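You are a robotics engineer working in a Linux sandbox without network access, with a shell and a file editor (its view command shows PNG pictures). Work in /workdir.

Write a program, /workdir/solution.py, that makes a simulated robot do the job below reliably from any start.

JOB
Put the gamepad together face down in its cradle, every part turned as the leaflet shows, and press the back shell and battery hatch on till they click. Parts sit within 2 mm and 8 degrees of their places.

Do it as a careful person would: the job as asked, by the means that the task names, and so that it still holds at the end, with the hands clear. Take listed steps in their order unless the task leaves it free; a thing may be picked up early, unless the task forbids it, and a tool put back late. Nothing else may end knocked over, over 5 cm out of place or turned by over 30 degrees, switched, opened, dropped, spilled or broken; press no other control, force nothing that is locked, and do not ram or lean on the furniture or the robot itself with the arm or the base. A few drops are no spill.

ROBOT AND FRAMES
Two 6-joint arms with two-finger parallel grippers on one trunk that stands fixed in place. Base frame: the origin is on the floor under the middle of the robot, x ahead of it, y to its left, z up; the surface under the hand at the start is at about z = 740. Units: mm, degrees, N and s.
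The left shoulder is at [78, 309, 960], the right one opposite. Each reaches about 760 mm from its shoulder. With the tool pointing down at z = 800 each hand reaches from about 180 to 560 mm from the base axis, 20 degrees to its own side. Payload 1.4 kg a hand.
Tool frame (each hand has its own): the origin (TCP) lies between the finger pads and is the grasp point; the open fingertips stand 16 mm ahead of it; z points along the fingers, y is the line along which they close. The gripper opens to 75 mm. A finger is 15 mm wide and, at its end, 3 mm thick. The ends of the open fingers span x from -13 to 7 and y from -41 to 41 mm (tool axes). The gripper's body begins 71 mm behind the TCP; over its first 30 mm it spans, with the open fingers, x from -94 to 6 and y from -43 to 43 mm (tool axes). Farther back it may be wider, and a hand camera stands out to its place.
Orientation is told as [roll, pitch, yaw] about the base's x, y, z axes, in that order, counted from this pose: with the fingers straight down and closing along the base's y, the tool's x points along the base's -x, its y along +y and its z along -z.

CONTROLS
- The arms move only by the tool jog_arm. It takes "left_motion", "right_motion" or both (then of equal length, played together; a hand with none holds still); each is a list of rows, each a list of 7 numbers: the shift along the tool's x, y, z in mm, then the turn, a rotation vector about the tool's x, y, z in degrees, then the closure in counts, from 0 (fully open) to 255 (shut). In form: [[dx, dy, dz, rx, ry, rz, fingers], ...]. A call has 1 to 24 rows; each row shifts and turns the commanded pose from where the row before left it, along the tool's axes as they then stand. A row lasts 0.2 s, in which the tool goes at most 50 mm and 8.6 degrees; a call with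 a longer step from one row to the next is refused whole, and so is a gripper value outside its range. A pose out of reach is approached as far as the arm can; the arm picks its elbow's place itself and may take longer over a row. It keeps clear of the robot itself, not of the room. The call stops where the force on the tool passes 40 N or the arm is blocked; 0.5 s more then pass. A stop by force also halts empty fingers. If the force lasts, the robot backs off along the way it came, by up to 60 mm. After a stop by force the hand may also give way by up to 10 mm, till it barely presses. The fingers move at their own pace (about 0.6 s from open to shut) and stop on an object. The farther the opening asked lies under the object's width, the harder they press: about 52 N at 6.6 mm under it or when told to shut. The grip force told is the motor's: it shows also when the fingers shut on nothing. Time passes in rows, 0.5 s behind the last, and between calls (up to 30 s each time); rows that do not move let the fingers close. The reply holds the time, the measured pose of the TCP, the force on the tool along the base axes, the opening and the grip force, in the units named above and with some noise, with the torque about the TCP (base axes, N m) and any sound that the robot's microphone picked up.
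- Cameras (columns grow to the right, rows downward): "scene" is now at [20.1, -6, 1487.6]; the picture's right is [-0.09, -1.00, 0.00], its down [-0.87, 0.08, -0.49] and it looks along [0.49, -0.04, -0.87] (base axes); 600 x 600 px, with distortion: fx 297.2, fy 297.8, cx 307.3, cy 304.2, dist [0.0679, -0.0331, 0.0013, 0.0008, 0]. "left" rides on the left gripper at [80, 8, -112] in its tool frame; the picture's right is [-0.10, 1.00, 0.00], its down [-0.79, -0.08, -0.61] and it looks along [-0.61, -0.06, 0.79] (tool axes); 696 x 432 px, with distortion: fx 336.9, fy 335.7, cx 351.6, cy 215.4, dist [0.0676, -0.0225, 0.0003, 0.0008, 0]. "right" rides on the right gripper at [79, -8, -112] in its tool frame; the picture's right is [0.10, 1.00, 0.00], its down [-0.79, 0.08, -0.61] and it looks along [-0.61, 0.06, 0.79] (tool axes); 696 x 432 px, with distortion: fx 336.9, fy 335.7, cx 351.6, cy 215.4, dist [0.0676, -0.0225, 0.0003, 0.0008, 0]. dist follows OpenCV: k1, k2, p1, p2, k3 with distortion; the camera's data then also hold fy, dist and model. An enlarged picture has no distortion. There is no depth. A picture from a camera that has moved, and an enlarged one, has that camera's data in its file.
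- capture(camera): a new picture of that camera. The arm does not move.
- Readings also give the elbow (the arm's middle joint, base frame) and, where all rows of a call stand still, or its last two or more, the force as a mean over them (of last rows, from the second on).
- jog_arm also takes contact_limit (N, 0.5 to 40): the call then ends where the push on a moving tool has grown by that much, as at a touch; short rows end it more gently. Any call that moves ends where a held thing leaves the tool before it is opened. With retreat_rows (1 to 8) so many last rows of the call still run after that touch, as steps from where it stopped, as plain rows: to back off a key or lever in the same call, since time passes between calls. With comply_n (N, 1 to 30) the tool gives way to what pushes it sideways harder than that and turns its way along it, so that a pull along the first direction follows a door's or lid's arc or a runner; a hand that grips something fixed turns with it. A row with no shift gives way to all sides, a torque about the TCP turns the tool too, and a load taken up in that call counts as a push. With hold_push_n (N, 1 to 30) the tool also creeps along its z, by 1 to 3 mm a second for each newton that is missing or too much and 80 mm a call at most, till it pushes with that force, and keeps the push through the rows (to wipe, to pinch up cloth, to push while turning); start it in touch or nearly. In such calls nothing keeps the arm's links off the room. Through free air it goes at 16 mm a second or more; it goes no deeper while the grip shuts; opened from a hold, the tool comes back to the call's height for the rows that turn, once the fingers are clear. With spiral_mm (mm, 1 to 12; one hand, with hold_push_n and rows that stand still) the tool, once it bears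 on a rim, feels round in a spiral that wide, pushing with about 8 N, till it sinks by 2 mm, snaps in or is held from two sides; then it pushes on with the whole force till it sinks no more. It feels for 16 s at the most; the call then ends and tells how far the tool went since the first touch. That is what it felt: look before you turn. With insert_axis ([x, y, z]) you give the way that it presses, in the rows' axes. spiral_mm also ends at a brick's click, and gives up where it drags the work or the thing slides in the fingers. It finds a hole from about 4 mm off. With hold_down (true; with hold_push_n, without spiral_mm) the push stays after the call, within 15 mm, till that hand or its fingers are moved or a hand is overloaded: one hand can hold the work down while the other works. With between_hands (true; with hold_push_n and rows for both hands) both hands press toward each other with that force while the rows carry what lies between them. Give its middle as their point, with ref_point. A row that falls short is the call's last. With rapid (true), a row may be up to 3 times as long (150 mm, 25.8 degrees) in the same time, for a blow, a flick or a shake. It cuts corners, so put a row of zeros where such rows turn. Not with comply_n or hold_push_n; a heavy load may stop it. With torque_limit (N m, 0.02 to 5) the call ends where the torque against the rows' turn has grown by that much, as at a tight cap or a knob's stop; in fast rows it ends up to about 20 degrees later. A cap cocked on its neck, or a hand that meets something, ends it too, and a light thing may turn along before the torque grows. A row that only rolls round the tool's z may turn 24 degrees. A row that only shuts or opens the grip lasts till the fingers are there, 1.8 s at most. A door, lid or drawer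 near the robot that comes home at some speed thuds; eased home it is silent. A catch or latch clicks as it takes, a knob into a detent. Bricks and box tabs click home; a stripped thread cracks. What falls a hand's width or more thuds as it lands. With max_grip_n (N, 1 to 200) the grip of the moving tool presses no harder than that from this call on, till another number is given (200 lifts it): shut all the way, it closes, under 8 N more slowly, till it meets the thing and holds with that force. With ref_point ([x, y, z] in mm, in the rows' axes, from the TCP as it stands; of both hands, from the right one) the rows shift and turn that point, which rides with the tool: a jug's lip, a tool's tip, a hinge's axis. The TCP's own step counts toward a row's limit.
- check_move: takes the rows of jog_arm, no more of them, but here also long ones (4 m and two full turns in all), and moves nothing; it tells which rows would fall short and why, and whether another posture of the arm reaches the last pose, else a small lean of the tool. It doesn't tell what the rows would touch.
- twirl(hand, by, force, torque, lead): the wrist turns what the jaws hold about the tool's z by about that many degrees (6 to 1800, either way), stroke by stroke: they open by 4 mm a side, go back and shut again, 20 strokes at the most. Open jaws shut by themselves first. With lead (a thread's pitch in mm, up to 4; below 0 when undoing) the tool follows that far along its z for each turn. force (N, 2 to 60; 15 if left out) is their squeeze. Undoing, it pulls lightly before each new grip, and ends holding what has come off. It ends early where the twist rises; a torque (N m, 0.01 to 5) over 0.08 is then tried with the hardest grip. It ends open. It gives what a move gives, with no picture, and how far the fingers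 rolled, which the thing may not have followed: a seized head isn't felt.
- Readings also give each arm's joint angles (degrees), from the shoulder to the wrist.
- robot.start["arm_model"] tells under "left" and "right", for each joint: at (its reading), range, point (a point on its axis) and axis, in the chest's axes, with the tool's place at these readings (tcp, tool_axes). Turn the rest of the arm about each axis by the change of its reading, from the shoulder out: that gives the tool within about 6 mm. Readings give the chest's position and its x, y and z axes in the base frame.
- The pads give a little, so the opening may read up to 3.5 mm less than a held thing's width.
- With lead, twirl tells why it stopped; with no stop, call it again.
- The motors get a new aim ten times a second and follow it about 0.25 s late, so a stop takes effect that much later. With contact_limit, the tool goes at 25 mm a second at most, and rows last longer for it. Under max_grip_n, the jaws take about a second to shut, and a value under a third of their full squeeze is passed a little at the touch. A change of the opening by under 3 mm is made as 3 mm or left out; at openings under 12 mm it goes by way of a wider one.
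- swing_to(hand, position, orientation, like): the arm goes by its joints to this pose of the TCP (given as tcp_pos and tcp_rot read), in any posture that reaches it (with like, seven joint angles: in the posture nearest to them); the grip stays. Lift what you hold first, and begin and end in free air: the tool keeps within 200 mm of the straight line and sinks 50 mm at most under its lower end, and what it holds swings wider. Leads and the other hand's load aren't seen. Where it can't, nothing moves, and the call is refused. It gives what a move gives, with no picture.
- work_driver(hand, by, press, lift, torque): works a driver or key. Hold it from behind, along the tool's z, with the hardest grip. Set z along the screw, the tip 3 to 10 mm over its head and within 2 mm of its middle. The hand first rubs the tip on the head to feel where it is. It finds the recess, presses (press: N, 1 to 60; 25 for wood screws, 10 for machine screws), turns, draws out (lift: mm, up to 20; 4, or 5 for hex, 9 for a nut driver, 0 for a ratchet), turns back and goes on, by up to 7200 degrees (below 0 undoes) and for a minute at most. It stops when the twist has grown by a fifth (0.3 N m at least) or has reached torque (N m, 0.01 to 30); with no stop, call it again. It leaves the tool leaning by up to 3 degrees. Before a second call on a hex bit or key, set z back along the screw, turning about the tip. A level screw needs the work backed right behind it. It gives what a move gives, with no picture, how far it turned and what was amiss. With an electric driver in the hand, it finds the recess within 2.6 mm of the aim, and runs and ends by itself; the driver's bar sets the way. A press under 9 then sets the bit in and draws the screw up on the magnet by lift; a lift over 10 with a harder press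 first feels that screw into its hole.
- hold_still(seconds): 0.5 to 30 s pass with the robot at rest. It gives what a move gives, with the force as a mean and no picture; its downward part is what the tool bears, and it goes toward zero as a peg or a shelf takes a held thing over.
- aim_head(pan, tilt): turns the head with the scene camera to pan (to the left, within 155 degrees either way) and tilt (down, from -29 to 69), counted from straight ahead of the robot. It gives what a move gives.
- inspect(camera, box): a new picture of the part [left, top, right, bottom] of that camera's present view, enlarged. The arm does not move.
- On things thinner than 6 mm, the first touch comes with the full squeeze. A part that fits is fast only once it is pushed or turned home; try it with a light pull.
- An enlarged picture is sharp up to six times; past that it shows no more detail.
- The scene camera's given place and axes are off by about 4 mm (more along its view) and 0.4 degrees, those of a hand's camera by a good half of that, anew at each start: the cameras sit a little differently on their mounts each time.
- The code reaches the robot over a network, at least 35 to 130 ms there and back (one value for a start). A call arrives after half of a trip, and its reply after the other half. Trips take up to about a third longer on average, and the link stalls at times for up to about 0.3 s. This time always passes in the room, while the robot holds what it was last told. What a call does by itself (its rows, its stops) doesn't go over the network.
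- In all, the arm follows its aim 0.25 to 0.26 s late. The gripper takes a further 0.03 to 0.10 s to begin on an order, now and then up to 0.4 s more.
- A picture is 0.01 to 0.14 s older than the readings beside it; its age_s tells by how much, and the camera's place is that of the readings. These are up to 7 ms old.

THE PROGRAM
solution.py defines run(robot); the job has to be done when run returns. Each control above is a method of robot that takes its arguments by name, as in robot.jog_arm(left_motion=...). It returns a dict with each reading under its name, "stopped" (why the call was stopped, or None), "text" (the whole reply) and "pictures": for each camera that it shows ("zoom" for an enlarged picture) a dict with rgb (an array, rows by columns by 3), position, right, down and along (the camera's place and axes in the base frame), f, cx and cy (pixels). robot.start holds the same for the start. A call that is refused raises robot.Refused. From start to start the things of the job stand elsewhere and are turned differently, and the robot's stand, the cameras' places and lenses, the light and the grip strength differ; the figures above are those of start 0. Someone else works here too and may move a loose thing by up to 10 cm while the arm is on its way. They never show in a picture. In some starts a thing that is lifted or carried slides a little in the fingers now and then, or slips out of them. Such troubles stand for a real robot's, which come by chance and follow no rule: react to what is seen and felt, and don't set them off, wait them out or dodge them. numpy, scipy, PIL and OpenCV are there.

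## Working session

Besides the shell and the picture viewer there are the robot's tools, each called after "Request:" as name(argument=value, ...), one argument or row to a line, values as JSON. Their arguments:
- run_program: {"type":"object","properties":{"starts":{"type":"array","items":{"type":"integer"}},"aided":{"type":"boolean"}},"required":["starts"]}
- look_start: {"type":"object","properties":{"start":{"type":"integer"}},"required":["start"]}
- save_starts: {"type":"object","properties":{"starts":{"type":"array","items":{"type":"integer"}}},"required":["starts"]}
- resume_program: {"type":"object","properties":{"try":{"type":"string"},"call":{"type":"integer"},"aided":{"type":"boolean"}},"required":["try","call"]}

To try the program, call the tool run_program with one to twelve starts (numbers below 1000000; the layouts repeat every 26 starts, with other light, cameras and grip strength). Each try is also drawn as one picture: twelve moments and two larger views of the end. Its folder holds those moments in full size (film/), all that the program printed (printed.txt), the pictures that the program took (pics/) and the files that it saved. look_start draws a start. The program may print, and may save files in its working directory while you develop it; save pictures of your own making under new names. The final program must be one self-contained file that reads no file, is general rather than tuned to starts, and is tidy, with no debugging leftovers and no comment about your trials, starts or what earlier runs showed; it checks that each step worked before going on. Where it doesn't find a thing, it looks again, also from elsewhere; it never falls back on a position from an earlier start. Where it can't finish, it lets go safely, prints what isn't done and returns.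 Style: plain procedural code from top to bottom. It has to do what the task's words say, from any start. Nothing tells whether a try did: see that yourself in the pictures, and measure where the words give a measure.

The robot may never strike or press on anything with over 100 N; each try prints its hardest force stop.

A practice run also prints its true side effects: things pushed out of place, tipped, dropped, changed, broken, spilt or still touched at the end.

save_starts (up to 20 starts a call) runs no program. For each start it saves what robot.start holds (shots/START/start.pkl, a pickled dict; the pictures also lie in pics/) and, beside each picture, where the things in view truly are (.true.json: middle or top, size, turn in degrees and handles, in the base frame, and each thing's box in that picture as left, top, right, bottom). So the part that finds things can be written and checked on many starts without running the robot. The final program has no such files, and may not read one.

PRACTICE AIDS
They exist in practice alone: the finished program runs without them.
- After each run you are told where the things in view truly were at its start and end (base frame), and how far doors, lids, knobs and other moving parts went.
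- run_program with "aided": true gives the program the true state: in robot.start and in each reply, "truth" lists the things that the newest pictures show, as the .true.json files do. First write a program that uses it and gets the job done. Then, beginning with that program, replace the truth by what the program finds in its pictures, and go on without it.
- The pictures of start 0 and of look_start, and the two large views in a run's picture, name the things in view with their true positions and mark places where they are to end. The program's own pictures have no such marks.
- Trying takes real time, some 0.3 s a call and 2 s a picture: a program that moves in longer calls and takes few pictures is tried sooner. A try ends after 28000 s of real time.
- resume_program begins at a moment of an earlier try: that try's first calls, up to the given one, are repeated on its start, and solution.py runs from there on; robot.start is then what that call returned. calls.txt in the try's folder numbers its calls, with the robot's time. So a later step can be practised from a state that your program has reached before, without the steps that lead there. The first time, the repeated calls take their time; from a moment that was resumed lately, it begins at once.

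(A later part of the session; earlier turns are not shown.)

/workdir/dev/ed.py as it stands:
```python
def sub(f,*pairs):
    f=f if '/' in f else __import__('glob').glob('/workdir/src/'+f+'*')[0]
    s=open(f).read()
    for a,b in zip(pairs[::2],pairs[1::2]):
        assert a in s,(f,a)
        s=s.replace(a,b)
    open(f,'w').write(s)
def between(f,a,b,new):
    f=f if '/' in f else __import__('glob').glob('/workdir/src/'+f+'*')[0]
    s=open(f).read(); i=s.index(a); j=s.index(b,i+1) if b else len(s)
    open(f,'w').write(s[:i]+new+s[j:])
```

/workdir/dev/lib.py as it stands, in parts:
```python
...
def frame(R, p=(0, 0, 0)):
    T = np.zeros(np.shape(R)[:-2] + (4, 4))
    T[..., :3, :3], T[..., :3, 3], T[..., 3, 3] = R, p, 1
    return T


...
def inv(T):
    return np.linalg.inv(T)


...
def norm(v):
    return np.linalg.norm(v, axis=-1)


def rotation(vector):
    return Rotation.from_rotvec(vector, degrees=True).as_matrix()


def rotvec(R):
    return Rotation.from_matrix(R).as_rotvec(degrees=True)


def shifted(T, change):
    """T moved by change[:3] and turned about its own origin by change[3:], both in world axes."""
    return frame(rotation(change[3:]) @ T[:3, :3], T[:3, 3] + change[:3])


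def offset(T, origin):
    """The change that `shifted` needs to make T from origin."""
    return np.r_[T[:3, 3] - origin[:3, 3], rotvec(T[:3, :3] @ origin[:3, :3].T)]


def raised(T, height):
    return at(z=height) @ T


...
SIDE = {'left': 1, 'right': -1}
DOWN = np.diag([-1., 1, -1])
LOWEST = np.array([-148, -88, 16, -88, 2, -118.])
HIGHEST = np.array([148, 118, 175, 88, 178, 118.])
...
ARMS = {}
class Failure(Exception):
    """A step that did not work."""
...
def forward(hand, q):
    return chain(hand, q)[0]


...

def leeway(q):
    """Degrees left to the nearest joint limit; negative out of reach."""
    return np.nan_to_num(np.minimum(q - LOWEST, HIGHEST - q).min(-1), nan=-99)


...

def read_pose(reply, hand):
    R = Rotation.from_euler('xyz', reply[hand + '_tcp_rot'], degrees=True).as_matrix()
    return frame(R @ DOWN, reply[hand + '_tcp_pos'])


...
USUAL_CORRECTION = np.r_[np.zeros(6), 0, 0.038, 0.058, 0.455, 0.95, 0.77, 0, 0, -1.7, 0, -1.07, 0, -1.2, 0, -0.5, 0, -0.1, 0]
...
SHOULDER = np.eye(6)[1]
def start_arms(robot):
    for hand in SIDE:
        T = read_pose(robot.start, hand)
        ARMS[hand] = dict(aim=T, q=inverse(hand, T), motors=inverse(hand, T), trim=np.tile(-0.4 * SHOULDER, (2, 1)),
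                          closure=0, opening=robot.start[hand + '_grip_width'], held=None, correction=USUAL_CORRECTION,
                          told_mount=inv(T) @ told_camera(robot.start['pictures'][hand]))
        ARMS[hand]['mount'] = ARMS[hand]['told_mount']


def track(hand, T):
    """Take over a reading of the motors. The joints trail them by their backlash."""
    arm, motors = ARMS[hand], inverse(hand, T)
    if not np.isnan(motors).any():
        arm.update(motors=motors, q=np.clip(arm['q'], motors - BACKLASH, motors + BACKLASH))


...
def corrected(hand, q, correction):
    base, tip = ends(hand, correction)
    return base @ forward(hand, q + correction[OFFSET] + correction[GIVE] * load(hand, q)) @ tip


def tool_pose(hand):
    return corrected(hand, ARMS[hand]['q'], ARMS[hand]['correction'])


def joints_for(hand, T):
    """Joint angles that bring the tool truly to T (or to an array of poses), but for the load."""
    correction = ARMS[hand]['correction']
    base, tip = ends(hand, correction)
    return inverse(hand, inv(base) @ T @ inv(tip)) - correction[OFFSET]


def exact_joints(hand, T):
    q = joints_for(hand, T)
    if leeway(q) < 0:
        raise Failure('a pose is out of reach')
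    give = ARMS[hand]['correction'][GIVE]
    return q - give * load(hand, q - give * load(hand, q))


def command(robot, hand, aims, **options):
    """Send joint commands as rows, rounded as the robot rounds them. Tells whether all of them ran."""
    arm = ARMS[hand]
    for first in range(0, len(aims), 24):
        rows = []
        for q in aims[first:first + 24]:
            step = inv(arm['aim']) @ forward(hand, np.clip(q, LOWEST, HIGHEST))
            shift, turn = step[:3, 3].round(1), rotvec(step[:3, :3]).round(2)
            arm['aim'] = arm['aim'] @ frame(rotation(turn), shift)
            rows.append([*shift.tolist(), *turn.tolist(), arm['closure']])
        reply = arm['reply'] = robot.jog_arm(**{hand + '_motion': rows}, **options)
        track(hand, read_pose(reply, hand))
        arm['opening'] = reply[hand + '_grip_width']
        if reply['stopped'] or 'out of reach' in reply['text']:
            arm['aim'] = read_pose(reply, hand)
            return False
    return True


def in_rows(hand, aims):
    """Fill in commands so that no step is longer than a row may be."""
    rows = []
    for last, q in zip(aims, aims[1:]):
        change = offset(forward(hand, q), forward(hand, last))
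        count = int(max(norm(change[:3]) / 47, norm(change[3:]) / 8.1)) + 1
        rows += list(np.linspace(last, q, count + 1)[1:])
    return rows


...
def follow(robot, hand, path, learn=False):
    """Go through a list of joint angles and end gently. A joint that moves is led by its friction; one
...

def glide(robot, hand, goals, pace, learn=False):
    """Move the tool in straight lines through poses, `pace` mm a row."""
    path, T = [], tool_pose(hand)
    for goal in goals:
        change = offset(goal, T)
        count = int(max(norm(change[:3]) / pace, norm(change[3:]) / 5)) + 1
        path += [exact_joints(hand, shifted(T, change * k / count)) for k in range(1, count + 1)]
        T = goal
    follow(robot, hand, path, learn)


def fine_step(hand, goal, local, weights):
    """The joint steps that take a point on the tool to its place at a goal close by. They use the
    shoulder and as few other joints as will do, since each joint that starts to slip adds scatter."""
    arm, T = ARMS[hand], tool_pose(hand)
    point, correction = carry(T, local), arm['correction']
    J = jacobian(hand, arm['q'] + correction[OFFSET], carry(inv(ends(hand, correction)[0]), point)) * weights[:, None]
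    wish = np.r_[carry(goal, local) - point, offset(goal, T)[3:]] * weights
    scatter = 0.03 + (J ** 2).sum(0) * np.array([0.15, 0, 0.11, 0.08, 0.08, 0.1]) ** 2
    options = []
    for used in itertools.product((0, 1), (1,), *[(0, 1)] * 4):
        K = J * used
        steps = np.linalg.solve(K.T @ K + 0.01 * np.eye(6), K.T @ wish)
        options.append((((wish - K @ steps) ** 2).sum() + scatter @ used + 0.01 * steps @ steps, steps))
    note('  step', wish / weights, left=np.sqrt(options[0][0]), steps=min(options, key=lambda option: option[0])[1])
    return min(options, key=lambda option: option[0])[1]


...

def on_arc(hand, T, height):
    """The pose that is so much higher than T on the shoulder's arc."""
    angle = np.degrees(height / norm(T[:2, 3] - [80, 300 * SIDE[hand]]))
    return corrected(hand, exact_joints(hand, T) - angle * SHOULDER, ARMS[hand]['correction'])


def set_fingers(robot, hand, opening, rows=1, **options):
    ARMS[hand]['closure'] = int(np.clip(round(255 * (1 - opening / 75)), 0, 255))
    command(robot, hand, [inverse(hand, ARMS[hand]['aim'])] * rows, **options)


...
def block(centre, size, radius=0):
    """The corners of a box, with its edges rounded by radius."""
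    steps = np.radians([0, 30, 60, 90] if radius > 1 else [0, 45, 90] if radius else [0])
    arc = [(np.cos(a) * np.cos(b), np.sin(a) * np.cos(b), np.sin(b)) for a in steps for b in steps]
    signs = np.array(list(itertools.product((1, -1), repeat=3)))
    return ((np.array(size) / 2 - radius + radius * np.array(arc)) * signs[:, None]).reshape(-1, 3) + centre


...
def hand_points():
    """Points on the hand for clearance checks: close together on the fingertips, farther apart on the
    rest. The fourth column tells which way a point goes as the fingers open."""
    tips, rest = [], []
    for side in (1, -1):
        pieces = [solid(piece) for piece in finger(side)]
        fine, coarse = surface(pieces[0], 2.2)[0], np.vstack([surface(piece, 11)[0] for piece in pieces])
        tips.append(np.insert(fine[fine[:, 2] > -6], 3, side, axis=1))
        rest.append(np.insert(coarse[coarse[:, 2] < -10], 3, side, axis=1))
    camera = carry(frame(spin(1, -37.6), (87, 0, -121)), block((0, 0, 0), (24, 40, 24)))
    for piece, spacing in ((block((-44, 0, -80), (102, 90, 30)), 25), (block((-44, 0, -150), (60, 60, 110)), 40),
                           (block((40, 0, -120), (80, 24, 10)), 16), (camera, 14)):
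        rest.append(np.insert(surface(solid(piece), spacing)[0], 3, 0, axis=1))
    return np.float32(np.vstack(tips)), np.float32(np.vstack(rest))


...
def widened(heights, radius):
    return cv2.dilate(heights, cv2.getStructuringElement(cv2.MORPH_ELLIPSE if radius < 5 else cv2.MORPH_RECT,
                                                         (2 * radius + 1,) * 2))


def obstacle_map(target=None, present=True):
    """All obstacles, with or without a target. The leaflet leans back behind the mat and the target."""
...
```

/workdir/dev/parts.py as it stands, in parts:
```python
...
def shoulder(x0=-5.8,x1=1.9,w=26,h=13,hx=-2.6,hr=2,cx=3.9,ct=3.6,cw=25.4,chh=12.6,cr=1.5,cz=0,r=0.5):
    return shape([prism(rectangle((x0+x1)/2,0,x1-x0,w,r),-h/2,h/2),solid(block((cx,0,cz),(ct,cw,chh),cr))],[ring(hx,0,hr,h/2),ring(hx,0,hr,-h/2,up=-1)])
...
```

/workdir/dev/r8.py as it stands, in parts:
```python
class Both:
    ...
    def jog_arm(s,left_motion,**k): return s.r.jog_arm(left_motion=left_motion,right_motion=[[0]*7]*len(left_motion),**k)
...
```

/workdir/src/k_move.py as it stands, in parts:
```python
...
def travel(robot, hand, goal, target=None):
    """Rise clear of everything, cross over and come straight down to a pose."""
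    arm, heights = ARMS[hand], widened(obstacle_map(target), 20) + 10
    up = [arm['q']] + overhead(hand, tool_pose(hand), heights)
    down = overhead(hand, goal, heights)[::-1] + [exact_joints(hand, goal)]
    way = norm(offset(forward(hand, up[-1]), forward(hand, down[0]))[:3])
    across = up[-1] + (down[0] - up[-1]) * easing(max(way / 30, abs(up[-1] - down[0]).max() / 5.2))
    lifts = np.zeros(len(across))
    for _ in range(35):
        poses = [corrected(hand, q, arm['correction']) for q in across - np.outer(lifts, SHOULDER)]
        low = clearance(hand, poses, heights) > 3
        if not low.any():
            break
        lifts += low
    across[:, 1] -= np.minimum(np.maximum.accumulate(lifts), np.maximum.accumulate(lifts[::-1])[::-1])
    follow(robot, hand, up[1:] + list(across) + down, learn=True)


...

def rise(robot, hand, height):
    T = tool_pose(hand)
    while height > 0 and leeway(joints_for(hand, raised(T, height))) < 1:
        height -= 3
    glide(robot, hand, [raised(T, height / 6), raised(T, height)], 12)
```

```bash
cd /workdir; cat dev/inhole.py; cat dev/parts.py; cat dev/bund.py; git log --oneline 2>/dev/null | head -3; cp -r src /workdir/src_027
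```

```text
from off import *
import re, lib
def cases(run, starts):
    out=[]
    for s in starts:
        L=Log(f'{run}_start{s}'); lines=open(L.dir+'/notes.txt').read().split('\n'); n=-1; last=None; placed=[]
        for l in lines:
            if ' STEP ' in l[:12]: n+=1
            m=re.match(r'c\d+ held #(\d+) .* off=\[(.*?)\]',l)
            if m: last=(int(m.group(1)),np.array(m.group(2).split(),float))
            m=re.match(r'c\d+ observed \[(.*?)\]',l)
            if m: obs=np.array(m.group(1).split(),float)
            m=re.match(r'c\d+ SEAT (.*?) #\d+ score=([\d.]+) off=\[(.*?)\]',l)
            if m and n<16 and norm(np.array(m.group(3).split(),float)[:2])<1 and obs[2]<KINDS[STEPS[n][0]]['entry']-2.5: out.append((f'{run}_start{s}',n,*last,obs))
    return out
def job(c):
    run,n,i,off,obs=c; L=Log(run); L.restore(); view=L[i]; name,seat=STEPS[n]; kind=KINDS[name]; T=view['tool']
    its=L.items(i); S0=its[0][1]; P0=its[1][1]; gripped=shifted(inv(T)@P0,-off)
    hiding=[(KINDS[k]['model'],S0@p) for k,p in STEPS[:n]]
    sight=P0[:3,3]-view['pose'][:3,3]; slant=np.degrees(np.arccos(-sight[2]/norm(sight))); a=sight[:2]/norm(sight[:2]); b=np.array([-a[1],a[0]])
    expected=shifted(STATION['cradle'],offset(S0,STATION['cradle'])*[1,1,0,0,0,1]); scale=pixels_per_mm(view,S0[:3,3])
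    Ss=[fit(SHELL,S0,[view],belief(d,d,z,t,t,0.3),hiding+[(kind['model'],P0)],(max(.5*scale,4),4,2.5),expected)[0] for d,z,t in BASES]
    pinch=carry(T,PINCH)
    Ps=[judge(kind,P0,view,belief(*sp,axes=T[:3,:3],pivot=pinch-P0[:3,3]),[(SHELL,S0)]+hiding,(5,3,2.5),T@gripped)[1] for sp in HELDS]
    r=np.array([[[ (P[:2,3]-(S@seat)[:2,3])@v for v in (a,b)] for P in Ps] for S in Ss])
    return run,n,slant,r,[S[2,3]-PLATE for S in Ss],[(P[:3,3]-(T@gripped)[:3,3])@sight/norm(sight) for P in Ps]
BASES=[(0.7,0.2,0.2),(1,0.5,0.3),(1.5,1.2,0.5),(3,3,1)]
HELDS=[(0.8,0.4,0.5,0.8,2,0.8),(0.4,0.4,0.25,0.8,2,0.8),(1.3,0.5,1.3,0.8,2,0.8),(3,1,3,0.8,2,0.8)]
if __name__=='__main__':
    from multiprocessing import Pool
    C=cases(sys.argv[1],[int(s) for s in sys.argv[2].split(',')]); R=Pool(2).map(job,C); pickle.dump(R,open('/tmp/inhole.pkl','wb'))
    sl=np.array([r[2] for r in R]); A=np.array([r[3] for r in R])
    for lo,hi in((0,40),(40,52),(52,90)):
        m=(sl>=lo)&(sl<hi); print('slant',lo,hi,m.sum()); print(np.c_[A[m][...,0].mean(0),np.sqrt((A[m][...,0]**2).mean(0)),np.sqrt((A[m][...,1]**2).mean(0))])
    print('z',np.mean([r[4] for r in R],0),np.std([r[4] for r in R],0),'depth',np.mean([r[5] for r in R],0),np.std([r[5] for r in R],0))
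from bund import *
def ring(x,y,r,z,n=16,up=1): return line(level(circle(x,y,r,n),z),(0,0,up))
def button(rf=6.5,rc=5,ct=0.5,cc=1.6,ch=1.6,zb=-7,zm=0,zt=7,cm=0.05):
    return shape([solid(lathe(0,0,[(rc-cc,zb),(rc,zb+ch),(rc,zm+1)])),solid(lathe(0,0,[(rf,zm),(rf,zt-ct),(rf-ct,zt)]))])
def menu(fx=9,fy=15,cx=4.6,cy=11.6,rf=0.6,rc=1.3,zb=-6.6,zm=-0.3,zt=6.7):
    return shape([solid(block((0,0,(zb+3)/2),(cx,cy,3-zb),rc)),solid(block((0,0,(zm+zt)/2),(fx,fy,zt-zm),rf))])
def dpad(r=15.2,ct=0.6,reach=12.7,half=4.1,rc=0.9,zb=-7,zm=0,zt=7):
    return shape([solid(block((0,0,(zb+3)/2),(a,b,3-zb),rc)) for a,b in ((2*reach,2*half),(2*half,2*reach))]+[solid(lathe(0,0,[(r,zm),(r,zt-ct),(r-ct,zt)]))])
def shoulder(x0=-5.8,x1=1.9,w=26,h=13,hx=-2.6,hr=2,cx=3.9,ct=3.6,cw=25.4,chh=12.6,cr=1.5,cz=0,r=0.5):
    return shape([prism(rectangle((x0+x1)/2,0,x1-x0,w,r),-h/2,h/2),solid(block((cx,0,cz),(ct,cw,chh),cr))],[ring(hx,0,hr,h/2),ring(hx,0,hr,-h/2,up=-1)])
def large(w=40,r=6,h=5,hp=15,hr=2,dp=13,dr=3):
    return shape([prism(rectangle(0,0,w,w,r),-h/2,h/2)],[ring(i*hp,j*hp,hr,h/2) for i in (1,-1) for j in (1,-1)]+[ring(x*dp,y*dp,dr,h/2) for x,y in ((1,0),(-1,0),(0,1),(0,-1))])
def small(l=29,w=42,r=5,h=5,hx=8.5,hy=16,hr=2,d1=7.5,d2=-7.5,dy=11,dr=2.7):
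    return shape([prism(rectangle(0,0,l,w,r),-h/2,h/2)],[ring(hx,j*hy,hr,h/2) for j in (1,-1)]+[ring(x,y,dr,h/2) for x,y in ((d1,0),(d2,dy),(d2,-dy))])
def pcb(l=50,w=128,r=4,t=1.6,hx=-21,hy=30,hr=2.4,cx=-21,cl=6,cw=25,ch=3,ux=22,ul=7,uw=18,uh=3,kx=0,ky=0,kw=14,kh=1.5,sx=3.5,sy=-35,sl=14,sw=18,sh=2):
    return shape([prism(rectangle(0,0,l,w,r),-t,0),prism(rectangle(cx,0,cl,cw),-.1,ch),prism(rectangle(ux,0,ul,uw),-.1,uh),prism(rectangle(kx,ky,kw,kw),-.1,kh),prism(rectangle(sx,sy,sl,sw),-.1,sh)],[ring(hx,j*hy,hr,0) for j in (1,-1)])
def cell(r=7,l=24,c=0.6,yb=11,nr=2.3,nl=0.8):
    R=spin(0,-90)
    body=lathe(0,0,[(r-c,-l),(r,c-l),(r,l-c),(r-c,l)])@R.T; nub=lathe(0,0,[(nr,l-1),(nr,l+nl)],12)@R.T
    m=solid(body); band=lathe(0,0,[(r,yb)])@R.T; e=line(band); n=(e[:,:3]+e[:,3:6])*[1,0,1]; e[:,6:9]=e[:,9:12]=n/norm(n)[:,None]
    return shape([m,solid(nub)],[e])
def back(h=13,c=2.5,cz=2.5,g=0,bx=-3,bl=35.5,bw=53,bh=21,t=1.5,te=1.5,dv=2.5,dz=21,fz=13.5,my=17.5,mx=8.2,mr=3.6,mh=1):
    O=inset(OUTLINE,g); top=inset(OUTLINE,g+c); rings=[level(O,0),level(O,h-cz),level(top,h)]
    sol=[]
    for m in (O[:,0]>-33.5-g,(O[:,1]>37)&(O[:,0]<5),(O[:,1]<-37)&(O[:,0]<5)):
        sol.append(solid(np.vstack([r[m] for r in rings]),drawn=False))
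    a,b=rectangle(bx,0,bl,bw),rectangle(bx,0,bl-2*t,bw-2*te)
    sol+=[prism(np.vstack([a[[i,i-1]],b[[i,i-1]]]),h-1,bh,drawn=False) for i in range(4)]+[prism(rectangle(bx,0,dv,bw-1),h-1,dz)]
    lines=[loft(rings),loft([level(a,h-1),level(a,bh)]),line(level(b,bh))]
    for s in (1,-1): lines+=[line(level(cross(bx+s*mx,-s*my,mr,mh),fz)),line(level(rectangle(bx+s*mx,s*my,2*mh,2*mr),fz))]
    return shape(sol,lines)
def refine(L,build,ids,T,free=None,info=None,par=None,rounds=2,show=True,slide_mm=5,ps=1.0,sv=0.8,reach=(8,5,3,2.5,2)):
    par=dict(defaults(build),**(par or {})); free=list(par) if free is None else free; V=[L[i] for i in ids]
    M=build(**par); Ts=[slide(M,T,v,slide_mm)[0] for v in V]
    for k in range(rounds):
        G=[dict(T=frame(T[:3,:3],t[:3,3]),T0=T,info=belief(sv,sv,sv,.3,.3,.5 if k else 3),obs=[(v,0,np.eye(4),())]) for v,t in zip(V,Ts)]
        if k<rounds-1: sys.stdout=open(os.devnull,'w')
        par=bundle(build,par,free,G,reach=reach if k==0 else (4,3,2.5,2),ps=ps); Ts=[g['T'] for g in G]
        sys.stdout=sys.__stdout__; offs=np.array([offset(t,T) for t in Ts]); T=shifted(T,offs.mean(0))
    print('  pose',p6(T),'scatter',offs.std(0))
    M=build(**par); return par,[draw(v,[(M,t)],0.5) for v,t in zip(V,Ts)]
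but=lambda f,*no:[k for k in defaults(f) if k not in no]
if __name__=='__main__':
    L=Log('013_start1'); L.restore(); ims=[]
    def go(*a,pick=(0,1),**k):
        a=list(a); a[2]=(at(-3.2,2,-0.4) if a[1][0]<70 else at(-2.4,0.8))@a[2]; p,im=refine(L,*a,**k); ims.extend(im[i] for i in pick)
    go(button,range(58,64),at(354,84,757),but(button,'zt','cm','cc','ch'),pick=(0,))
    go(button,range(12,16),at(586,118,747)@frame(spin(0,180)),but(button,'zt','cm','ct'),pick=(0,),slide_mm=8)
    go(menu,range(34,40),at(414,251,756.7,-81+90),but(menu,'zt'),pick=(0,))
    go(dpad,range(64,70),at(437,49,757,88),but(dpad,'zt'),pick=(0,))
    go(shoulder,range(22,28),at(484,248,756.5,164+90),but(shoulder,'x0'),pick=(1,))
    go(shoulder,range(40,46),at(383,243,756.5,55+90),but(shoulder,'x0'),pick=(1,))
    go(large,range(28,34),at(450,195,759.5,8),pick=(0,))
    go(small,range(16,22),at(515,165,759.5,-8),pick=(0,))
    go(pcb,range(80,86),at(500,-65,758.6,4),pick=(3,))
    go(cell,range(92,98),at(390,-182,757.8,0),pick=(0,))
    go(back,range(86,92),at(468,-272,750,-4),pick=(2,3),slide_mm=12)
    mont(ims,3,sc=0.66)
from off import *
def closest(E,P,D):
    a=E[:,:3]; d=E[:,3:6]-a; L=norm(d); u=d/L[:,None]; out=np.zeros_like(P)
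    for s in range(0,len(P),300):
        p=P[s:s+300]; t=np.clip(p@u.T-(a*u).sum(1),0,L)
        d2=(p*p).sum(1)[:,None]-2*p@a.T+(a*a).sum(1)-2*t*(p@u.T-(a*u).sum(1))+t*t
        k=(np.sqrt(np.maximum(d2,0))+5*(1-np.abs(D[s:s+300]@u.T))).argmin(1)
        out[s:s+300]=a[k]+t[np.arange(len(p)),k][:,None]*u[k]
    return out
def bundle(build,par,free,groups,reach=(6,4,3,2.5,2),ps=1.0,gap=5):
    """groups: dict(T,info,obs=[(view,key,local,others)]); build(**par) -> {key:model} or model"""
    par=dict(par); par0=dict(par); nf=len(free); B=lambda p:(lambda m:m if 'edges' not in m else {0:m})(build(**p))
    for G in groups: G.setdefault('T0',G['T'].copy())
    for R in reach:
        M=B(par); Ms=[B({**par,k:par[k]+0.02}) for k in free]; data=[]
        for gi,G in enumerate(groups):
            G['sup']=[]
            for v,key,loc,oth in G['obs']:
                T=G['T']@loc; P,D=edge_points(M[key],T,v,oth,gap)
                if len(P)<3: continue
                X=carry(T,P); uv,n=edge_normals(v,X,D@T[:3,:3].T); off,w=find_edges(v,uv,n,int(R)+3)
                G['sup'].append((w*np.exp(-0.5*(off/1.3)**2)).max(1).mean())
                Jx=np.stack([((project(v,X+e*0.01)-uv)*n).sum(1)*100 for e in np.eye(3)],1); c=G['T'][:3,3]
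                Jm=np.zeros((len(P),nf+6*len(groups))); Jm[:,nf+6*gi:nf+6*gi+6]=np.c_[Jx,np.radians(np.cross(X-c,Jx))]
                for k,Mk in enumerate(Ms): Jm[:,k]=(((closest(Mk[key]['edges'],P,D)-P)@T[:3,:3].T/0.02).clip(-3,3)*Jx).sum(1)
                data.append((Jm,off,w))
        Jm=np.vstack([d[0] for d in data]); off=np.vstack([d[1] for d in data]); w=np.vstack([d[2] for d in data]); x=np.zeros(Jm.shape[1])
        for it in range(8):
            sig=max(0.7,R/(2+it*0.3)); d=off-(Jm@x)[:,None]; k=w*np.exp(-0.5*(d/sig)**2); i=np.arange(len(d)); j=k.argmax(1); r,k=d[i,j],0.3*k[i,j]/sig**2
            A=Jm.T@(Jm*k[:,None]); g=Jm.T@(k*r)
            A[:nf,:nf]+=np.eye(nf)/ps**2; g[:nf]-=(x[:nf]+np.array([par[k]-par0[k] for k in free]))/ps**2
            for gi,G in enumerate(groups):
                sl=slice(nf+6*gi,nf+6*gi+6); I=G['info']; A[sl,sl]+=I; g[sl]-=I@(x[sl]+offset(G['T'],G['T0']))
            x+=np.linalg.solve(A,g)
        for k,v in zip(free,x): par[k]+=float(v)
        for gi,G in enumerate(groups): G['T']=shifted(G['T'],x[nf+6*gi:nf+6*gi+6])
    sd=np.sqrt(np.diag(np.linalg.inv(A)))
    print(' '.join(f'{k}={par[k]:.2f}({s:.2f})' for k,s in zip(free,sd)),'| support',np.array([np.mean(G['sup']) for G in groups]))
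    return par
def defaults(f):
    import inspect
    return {k:v.default for k,v in inspect.signature(f).parameters.items()}
```

```bash
cd /workdir/dev; cat > /tmp/e1.py <<'E'
from ed import *
sub('b_arm',
'''def leeway(q):
    """Degrees left to the nearest joint limit; negative out of reach."""
    return np.nan_to_num(np.minimum(q - LOWEST, HIGHEST - q).min(-1), nan=-99)
''','''def leeway(q, least_bend=28):
    """Degrees left to the nearest joint limit; negative out of reach. A nearly straight arm is unsteady."""
    return np.nan_to_num(np.minimum(np.minimum(q - LOWEST, HIGHEST - q).min(-1), q[..., 2] - least_bend), nan=-99)
''',
'''def read_pose(reply, hand):
    R = Rotation.from_euler('xyz', reply[hand + '_tcp_rot'], degrees=True).as_matrix()
    return frame(R @ DOWN, reply[hand + '_tcp_pos'])
''','''def told_pose(position, angles):
    return frame(Rotation.from_euler('xyz', angles, degrees=True).as_matrix() @ DOWN, position)


def read_pose(reply, hand):
    return told_pose(reply[hand + '_tcp_pos'], reply[hand + '_tcp_rot'])
''',
"closure=0, opening=robot.start[hand + '_grip_width'], held=None, correction=USUAL_CORRECTION,",
"astray=False, closure=0, opening=robot.start[hand + '_grip_width'], held=None,\n                          reply=robot.start, correction=USUAL_CORRECTION,",
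"    if leeway(q) < 0:\n        raise Failure('a pose","    if leeway(q, 0) < 0:\n        raise Failure('a pose")
between('b_arm','def command(','def in_rows','''def take_reply(hand, reply):
    """Note where a move has ended. Tells whether it ran as told; if not, the commanded pose is in doubt."""
    arm, T = ARMS[hand], read_pose(reply, hand)
    track(hand, T)
    arm.update(reply=reply, opening=reply[hand + '_grip_width'])
    if reply['stopped'] or 'out of reach' in reply['text']:
        arm.update(aim=T, astray=True)
    return arm['aim'] is not T


def command(robot, hand, aims, **options):
    """Send joint commands as rows, rounded as the robot rounds them. Tells whether all of them ran."""
    arm = ARMS[hand]
    for first in range(0, len(aims), 24):
        rows = []
        for q in aims[first:first + 24]:
            step = inv(arm['aim']) @ forward(hand, np.clip(q, LOWEST, HIGHEST))
            shift, turn = step[:3, 3].round(1), rotvec(step[:3, :3]).round(2)
            arm['aim'] = arm['aim'] @ frame(rotation(turn), shift)
            rows.append([*shift.tolist(), *turn.tolist(), arm['closure']])
        if not take_reply(hand, robot.jog_arm(**{hand + '_motion': rows}, **options)):
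            return False
    return True


def steer(robot, hand, q):
    """Go to joint angles close by with an absolute command, which makes the commanded pose known again.
    Tells whether the robot did so."""
    arm, T = ARMS[hand], forward(hand, q + ARMS[hand]['trim'].mean(0))
    position, angles = T[:3, 3].round(1), Rotation.from_matrix(T[:3, :3] @ DOWN).as_euler('xyz', degrees=True).round(2)
    try:
        reply = robot.swing_to(hand=hand, position=position.tolist(), orientation=angles.tolist(),
                               like=list(arm['reply'][hand + '_joint angles']))
    except robot.Refused:
        return False
    arm.update(aim=told_pose(position, angles), astray=False)
    return take_reply(hand, reply)


''')
between('b_arm','def glide(','def fine_step','''def straight(hand, goals, pace):
    """Joint angles that take the tool in straight lines through poses, `pace` mm a row."""
    path, T = [], tool_pose(hand)
    for goal in goals:
        change = offset(goal, T)
        count = int(max(norm(change[:3]) / pace, norm(change[3:]) / 5)) + 1
        path += [exact_joints(hand, shifted(T, change * k / count)) for k in range(1, count + 1)]
        T = goal
    return path


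def glide(robot, hand, goals, pace, learn=False):
    follow(robot, hand, straight(hand, goals, pace), learn)


''')
between('b_arm','def on_arc(','def set_fingers','''def arc_step(hand, T, height):
    """The shoulder's step that lifts the tool by a height from a pose."""
    return -np.degrees(height / norm(T[:2, 3] - [80, 300 * SIDE[hand]])) * SHOULDER


def on_arc(hand, T, height):
    """The pose that is so much higher than T on the shoulder's arc."""
    return corrected(hand, exact_joints(hand, T) + arc_step(hand, T, height), ARMS[hand]['correction'])


def way_up(hand, height):
    """Joint angles that lift the tool straight up as far as the arm reaches, and from there by the shoulder."""
    T = tool_pose(hand)
    reach = max(h for h in np.linspace(0, height, 7) if h == 0 or leeway(joints_for(hand, raised(T, h)), 25) > 0)
    path = straight(hand, [raised(T, min(reach, height / 6)), raised(T, reach)], 12) if reach else [ARMS[hand]['q']]
    return path + [path[-1] + arc_step(hand, T, h) for h in np.arange(6, height - reach + 5, 6)]


def rise(robot, hand, height):
    follow(robot, hand, way_up(hand, height))


''')
between('k_move','\n\ndef rise(','','')
sub('k_move','''    arm, heights = ARMS[hand], widened(obstacle_map(target), 20) + 10
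''','''    arm, heights = ARMS[hand], widened(obstacle_map(target), 20) + 10
    if arm['astray']:
        steer(robot, hand, arm['motors'])
''')
sub('d1_hand','''                           (block((40, 0, -120), (80, 24, 10)), 16), (camera, 14)):''',
'''                           (block((-80, 0, -60), (30, 90, 14)), 25), (block((40, 0, -120), (80, 24, 10)), 16), (camera, 14)):''')
E
python3 /tmp/e1.py; tail -5 ../src/k_move.py; grep -n "pushed\|risen\|steer\|swing" ../runs/028*/notes.txt ../runs/029*/notes.txt | cut -c1-330 | head -20
```

```text
    while height > 0 and leeway(joints_for(hand, raised(T, height))) < 1:
        height -= 3
    glide(robot, hand, [raised(T, height / 6), raised(T, height)], 12)


../runs/028_start3/notes.txt:1:c7 swing 0.80 t: 13.0
../runs/028_start3/notes.txt:21:c20 swing J3 [-1.21 -0.85 -0.59 0.27 0.39 0.17 0.5 0.39 0.53 0.1 0.24 -0.22 -0.43 -0.53] sd [0.22 1.09 0.53 0.6 0.55 0.35]
../runs/028_start3/notes.txt:44:c35 swing 0.90 t: 45.0
../runs/028_start3/notes.txt:64:c48 swing J3 [0.66 1.22 1.05 0.45 -0.03 0.41 0.18 -0.06 0.26 -0.06 0.07 0.47 0.43 0.25] sd [0.27 0.99 0.38 1.02 0.49 0.49]Traceback (most recent call last):
  File "/tmp/e1.py", line 1, in <module>
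    from ed import *
ModuleNotFoundError: No module named 'ed'
```

```bash
cd /workdir/dev; export PYTHONPATH=/workdir/dev; python3 /tmp/e1.py; tail -5 ../src/k_move.py; ls -d ../runs/02[89]* ../runs/03*; for d in ../runs/029* ../runs/030*; do cut -c1-260 $d/notes.txt | head -24; done
```

```text
def visit(robot, hand, goal, target=None):
    """Travel with the other hand out of the way."""
    park(robot, 'left' if hand == 'right' else 'right')
    travel(robot, hand, goal, target)
../runs/028_start3
../runs/029_start3
../runs/030_start3
../runs/031_start3
c4 like 0.90 t: 11.8 | left_tcp_pos: [618.8, 92.6, 905.1] | left_tcp_rot: [13.0, -36.0, -78.4] | left_force: [0.7, -0.1, 2.0] | left_moment: [0.1, 0.07, 0.07] | left_grip_width: 75.1 | left_grip_force: 0.0 | left_joint angles: [17.1, 58.3, 0.0, 39.5, 51.3, 66.
c19 like J3 [-0.82 0.64 -0.45 0.32 0.04 0.36 0.22 0.89 -0.5 -0.19 -0.05 -0.42 0.64 0.15 0.11 0.65] sd [0.23 1.09 0.47 0.58 0.54 0.37]
c20 plain 0.90 t: 25.3 | left_tcp_pos: [612.4, 93.4, 899.3] | left_tcp_rot: [11.2, -35.3, -77.3] | left_force: [-2.0, -0.2, -0.9] | left_moment: [-0.08, 0.01, 0.04] | left_grip_width: 75.1 | left_grip_force: 0.0 | left_joint angles: [17.2, 58.0, 0.0, 40.7, 51.
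c35 plain J3 [0.4 0.42 -0.35 -0.23 0.14 0.65 0.47 0.78 -0.07 0.07 -0.45 -0.05 -0.16 -0.27 -0.8 -0.49] sd [0.27 0.81 0.43 0.65 0.51 0.56]
c36 like 0.90 t: 38.8 | left_tcp_pos: [615.5, 91.3, 918.2] | left_tcp_rot: [13.4, -36.5, -78.8] | left_force: [2.3, -0.8, -2.2] | left_moment: [0.06, 0.04, 0.0] | left_grip_width: 75.1 | left_grip_force: 0.0 | left_joint angles: [17.2, 56.7, 0.0, 39.6, 52.1, 6
c51 like J3 [-0.44 0.2 0.22 0.26 -0.16 0.23 -0.14 0.34 0.02 0.07 0.27 0.58 -0.03 0.36 0 0.89] sd [0.23 1.22 0.3 0.93 0.6 0.39]
c66 ramp True 1 [-0.66 -0.72 -1.11 -1.26 -1.25 -1.57 -1.77 -1.88 -1.29 -1.53 -1.81 -1.23 -1.13 -1.35] others [0.16 1.21 1.15 0.89 0.2 0.14]
c81 ramp True 3 [-1.27 -0.89 -1.01 -1.2 -1.22 -1.02 -1.02 -1.14 -1.01 -0.78 -0.67 -0.69 -0.25 -0.33] others [0.09 0.6 1.39 1.02 0.15 0.1]
c96 ramp True 2 [0.05 1.01 0.9 0.45 0.26 -0.42 -0.21 -0 -0.25 -0.83 0.14 -0.31 0.63 0.61] others [0.15 0.45 1.84 1.03 0.19 0.23]
c111 ramp True 4 [-1.08 -0.85 -0.94 -0.93 -0.86 -1.06 -1.04 -0.99 -0.98 -1 -0.9 -0.83 -0.94 -1.03] others [0.09 0.45 0.59 0.4 0.25 0.13]
c126 ramp False 1 [-1.65 -1.9 -1.42 -1.42 -1.1 -0.85 -0.84 -1.19 -1.37 -1.56 -1.4 -1.41 -1.47 -1.45] others [0.13 1.06 1.32 1.08 0.22 0.13]
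c141 ramp False 3 [-0.98 -1.05 -0.32 -0.37 -0.41 -0.24 -0.68 -0.73 -0.33 -0.08 -0.04 -0.06 -0.35 -0.54] others [0.1 1.16 1.28 1.01 0.13 0.11]
c156 ramp False 2 [-1.06 -0.32 0.47 0.32 0.35 0.64 -0.06 -0.01 0.54 0.17 0.33 0.36 -0.09 -0.23] others [0.08 0.45 1.7 1.17 0.14 0.14]
c171 ramp False 4 [-1.2 -1.06 -0.88 -0.94 -1.06 -0.92 -0.99 -0.98 -1.05 -0.97 -0.9 -0.82 -1.03 -1.02] others [0.09 0.28 0.56 0.35 0.38 0.12]
c19 like J3 [-0.49 0.02 0.3 -0.6 -0.53 0.55 0.43 0.34 0.62 0.31 -0.04 0.83 0.07 0.07 0.34 0.28] sd [0.19 0.98 0.4 0.73 0.55 0.39]
c34 ramp True 1 [-1.07 -1.53 -1.16 -1.63 -1.46 -1.38 -1.31 -0.96 -1.08 -1.52 -1.14 -1.51 -1.57 -1.06] others [0.12 0.66 2.11 1.01 0.13 0.37]
c49 ramp True 3 [-0.44 -0.03 -0.4 -0.5 -0.62 -0.8 -1 -0.76 -0.79 -1.05 -0.38 -0.54 -0.71 -0.64] others [0.14 1.12 1.58 1.02 0.12 0.16]
c64 ramp True 2 [0.36 0.58 0.32 -0.3 0.43 0.25 0.51 0.1 -0.21 -0.08 0.09 0.71 -0.28 0.29] others [0.18 0.3 1.01 0.78 0.16 0.17]
c79 ramp True 4 [-1.13 -1.09 -1.17 -1.22 -0.93 -1.01 -1.07 -0.92 -1.05 -1.04 -1.11 -1.17 -0.94 -1.16] others [0.09 0.26 0.85 0.38 0.3 0.12]
```

```bash
cd /workdir; grep -h "pushed\|heard" runs/027_start*/notes.txt | grep -o "^c[0-9]* [A-Za-z]* [0-9]*\|heard[^']*\|sound[^']*" | head -5; for s in 0 1 2 3 4 5 6 7 8 9 10 11; do echo "== $s"; grep -h "heard\| press " runs/027_start$s/notes.txt | cut -c1-250; done | head -60
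```

```text
c833 TEXT 
heard: snap
c833 pushed 20
heard: snap tool=[413.18 18.26 794.49 124.97 124.42 -4.33]
c834 pushed 30
== 0
== 1
== 2
== 3
== 4
== 5
== 6
c827 press left cost=1.84 lift=2.31 q=[-40.78 50.98 73.28 52.44 95.92 50.79] lean=[-5 0]
c833 TEXT ['heard: snap']
heard: snap tool=[413.18 18.26 794.49 124.97 124.42 -4.33]
c952 press right cost=1.55 lift=2.60 q=[41.54 51.79 71.61 48.46 78.62 -46.13] lean=[-15 0]
c1220 press left cost=0.93 lift=2.73 q=[-27.96 49.02 76.07 55.02 102.49 -86.26] lean=[10 0]
c1229 TEXT ['heard: snap', 'stops so far: 2, the hardest at 40 N']
heard: snap
== 7
c842 press right cost=1.40 lift=2.40 q=[37.04 52.16 69.58 48.04 83.37 -48.6] lean=[-10 0]
c849 TEXT ['heard: snap']
heard: snap tool=[460.58 -35.51 789.55 -120.05 122.89 10.3]
c922 press right cost=1.45 lift=1.28 q=[36.87 52.12 69.91 47.77 83.35 -48.77] lean=[-10 0]
c980 press right cost=1.48 lift=1.03 q=[36.9 52.19 69.84 47.76 83.35 -48.74] lean=[-10 0]
c1048 press right cost=2.52 lift=3.11 q=[38.41 55.74 63.07 53.91 87.4 -47.56] lean=[-5 0]
c1060 TEXT ['heard: pop', 'stops so far: 3, the hardest at 40 N']
== 8
== 9
c1135 press left cost=inf lift=0.00 q=[-33.74 28.21 132.26 -7.38 74.91 149.42] lean=[30 0]
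c1187 press left cost=0.89 lift=1.94 q=[-29.47 48.89 77.67 52.25 90.98 60.17] lean=[0 0]
c1193 TEXT ['heard: snap']
heard: snap tool=[459.99 117.26 789.23 -125.99 -127.24 -1.46]
c1197 TEXT ['heard: pop']
c2248 press left cost=1.23 lift=2.86 q=[-21.87 49.94 70.89 53.36 89.1 -22.17] lean=[-5 0]
== 10
== 11grep: runs/027_start1/notes.txt: No such file or directory
grep: runs/027_start2/notes.txt: No such file or directory
grep: runs/027_start5/notes.txt: No such file or directory
grep: runs/027_start8/notes.txt: No such file or directory
grep: runs/027_start10/notes.txt: No such file or directory
grep: runs/027_start11/notes.txt: No such file or directory
```

```bash
cd /workdir; python3 - <<'E'
import re,glob,collections,numpy as np
S=collections.defaultdict(list);H=collections.defaultdict(list)
for f in glob.glob('runs/02[67]_start*/notes.txt'):
    first=False
    for l in open(f):
        if ' STEP ' in l[:12]: first=True; k=0
        m=re.match(r'c\d+ examine (.*?) #\d+ score=([\d.]+)',l)
        if m and first:
            n=m.group(1) if 'button' not in m.group(1) or m.group(1)[:4] in('menu','shou') else 'button'
            (S if k==0 else H)[n].append(float(m.group(2))); k+=1
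            if k==2: first=False
for n in S: print(n,np.sort(S[n]).round(2)[:8],np.median(S[n]),'| hover',np.sort(H[n]).round(2)[:6])
E
```

```text
button [0.39 0.48 0.5  0.52 0.52 0.57 0.6  0.62] 0.66 | hover [0.43 0.43 0.43 0.45 0.47 0.48]
menu button [0.19 0.55 0.57 0.58 0.58 0.66 0.69 0.71] 0.66 | hover [0.29 0.48 0.5  0.54 0.58 0.59]
direction pad [0.63 0.64 0.65 0.68 0.75] 0.65 | hover [0.45 0.57 0.59 0.6  0.64]
shoulder button [0.61 0.62 0.64 0.67 0.68 0.74 0.74 0.75] 0.71 | hover [0.49 0.62 0.65 0.65 0.66 0.67]
large pad [0.78 0.79 0.8  0.8  0.81 0.82 0.84 0.84] 0.815 | hover [0.55 0.69 0.72 0.73 0.74 0.74]
small pad [0.76 0.76 0.8  0.84 0.84] 0.8 | hover [0.56 0.66 0.67 0.79 0.86]
motor [0.42 0.6  0.62 0.64 0.66 0.68] 0.63 | hover [0.38 0.56 0.61 0.64 0.68 0.7 ]
circuit board [0.59 0.61 0.64] 0.61 | hover [0.47 0.58 0.63]
back shell [0.54 0.58 0.6 ] 0.58 | hover [0.49 0.58 0.59]
cell [0.08 0.4  0.59 0.73 0.74 0.75] 0.6599999999999999 | hover [0.06 0.39 0.53 0.57 0.67 0.73]
hatch [0.17 0.63 0.66] 0.63 | hover [0.22 0.51 0.65]
```

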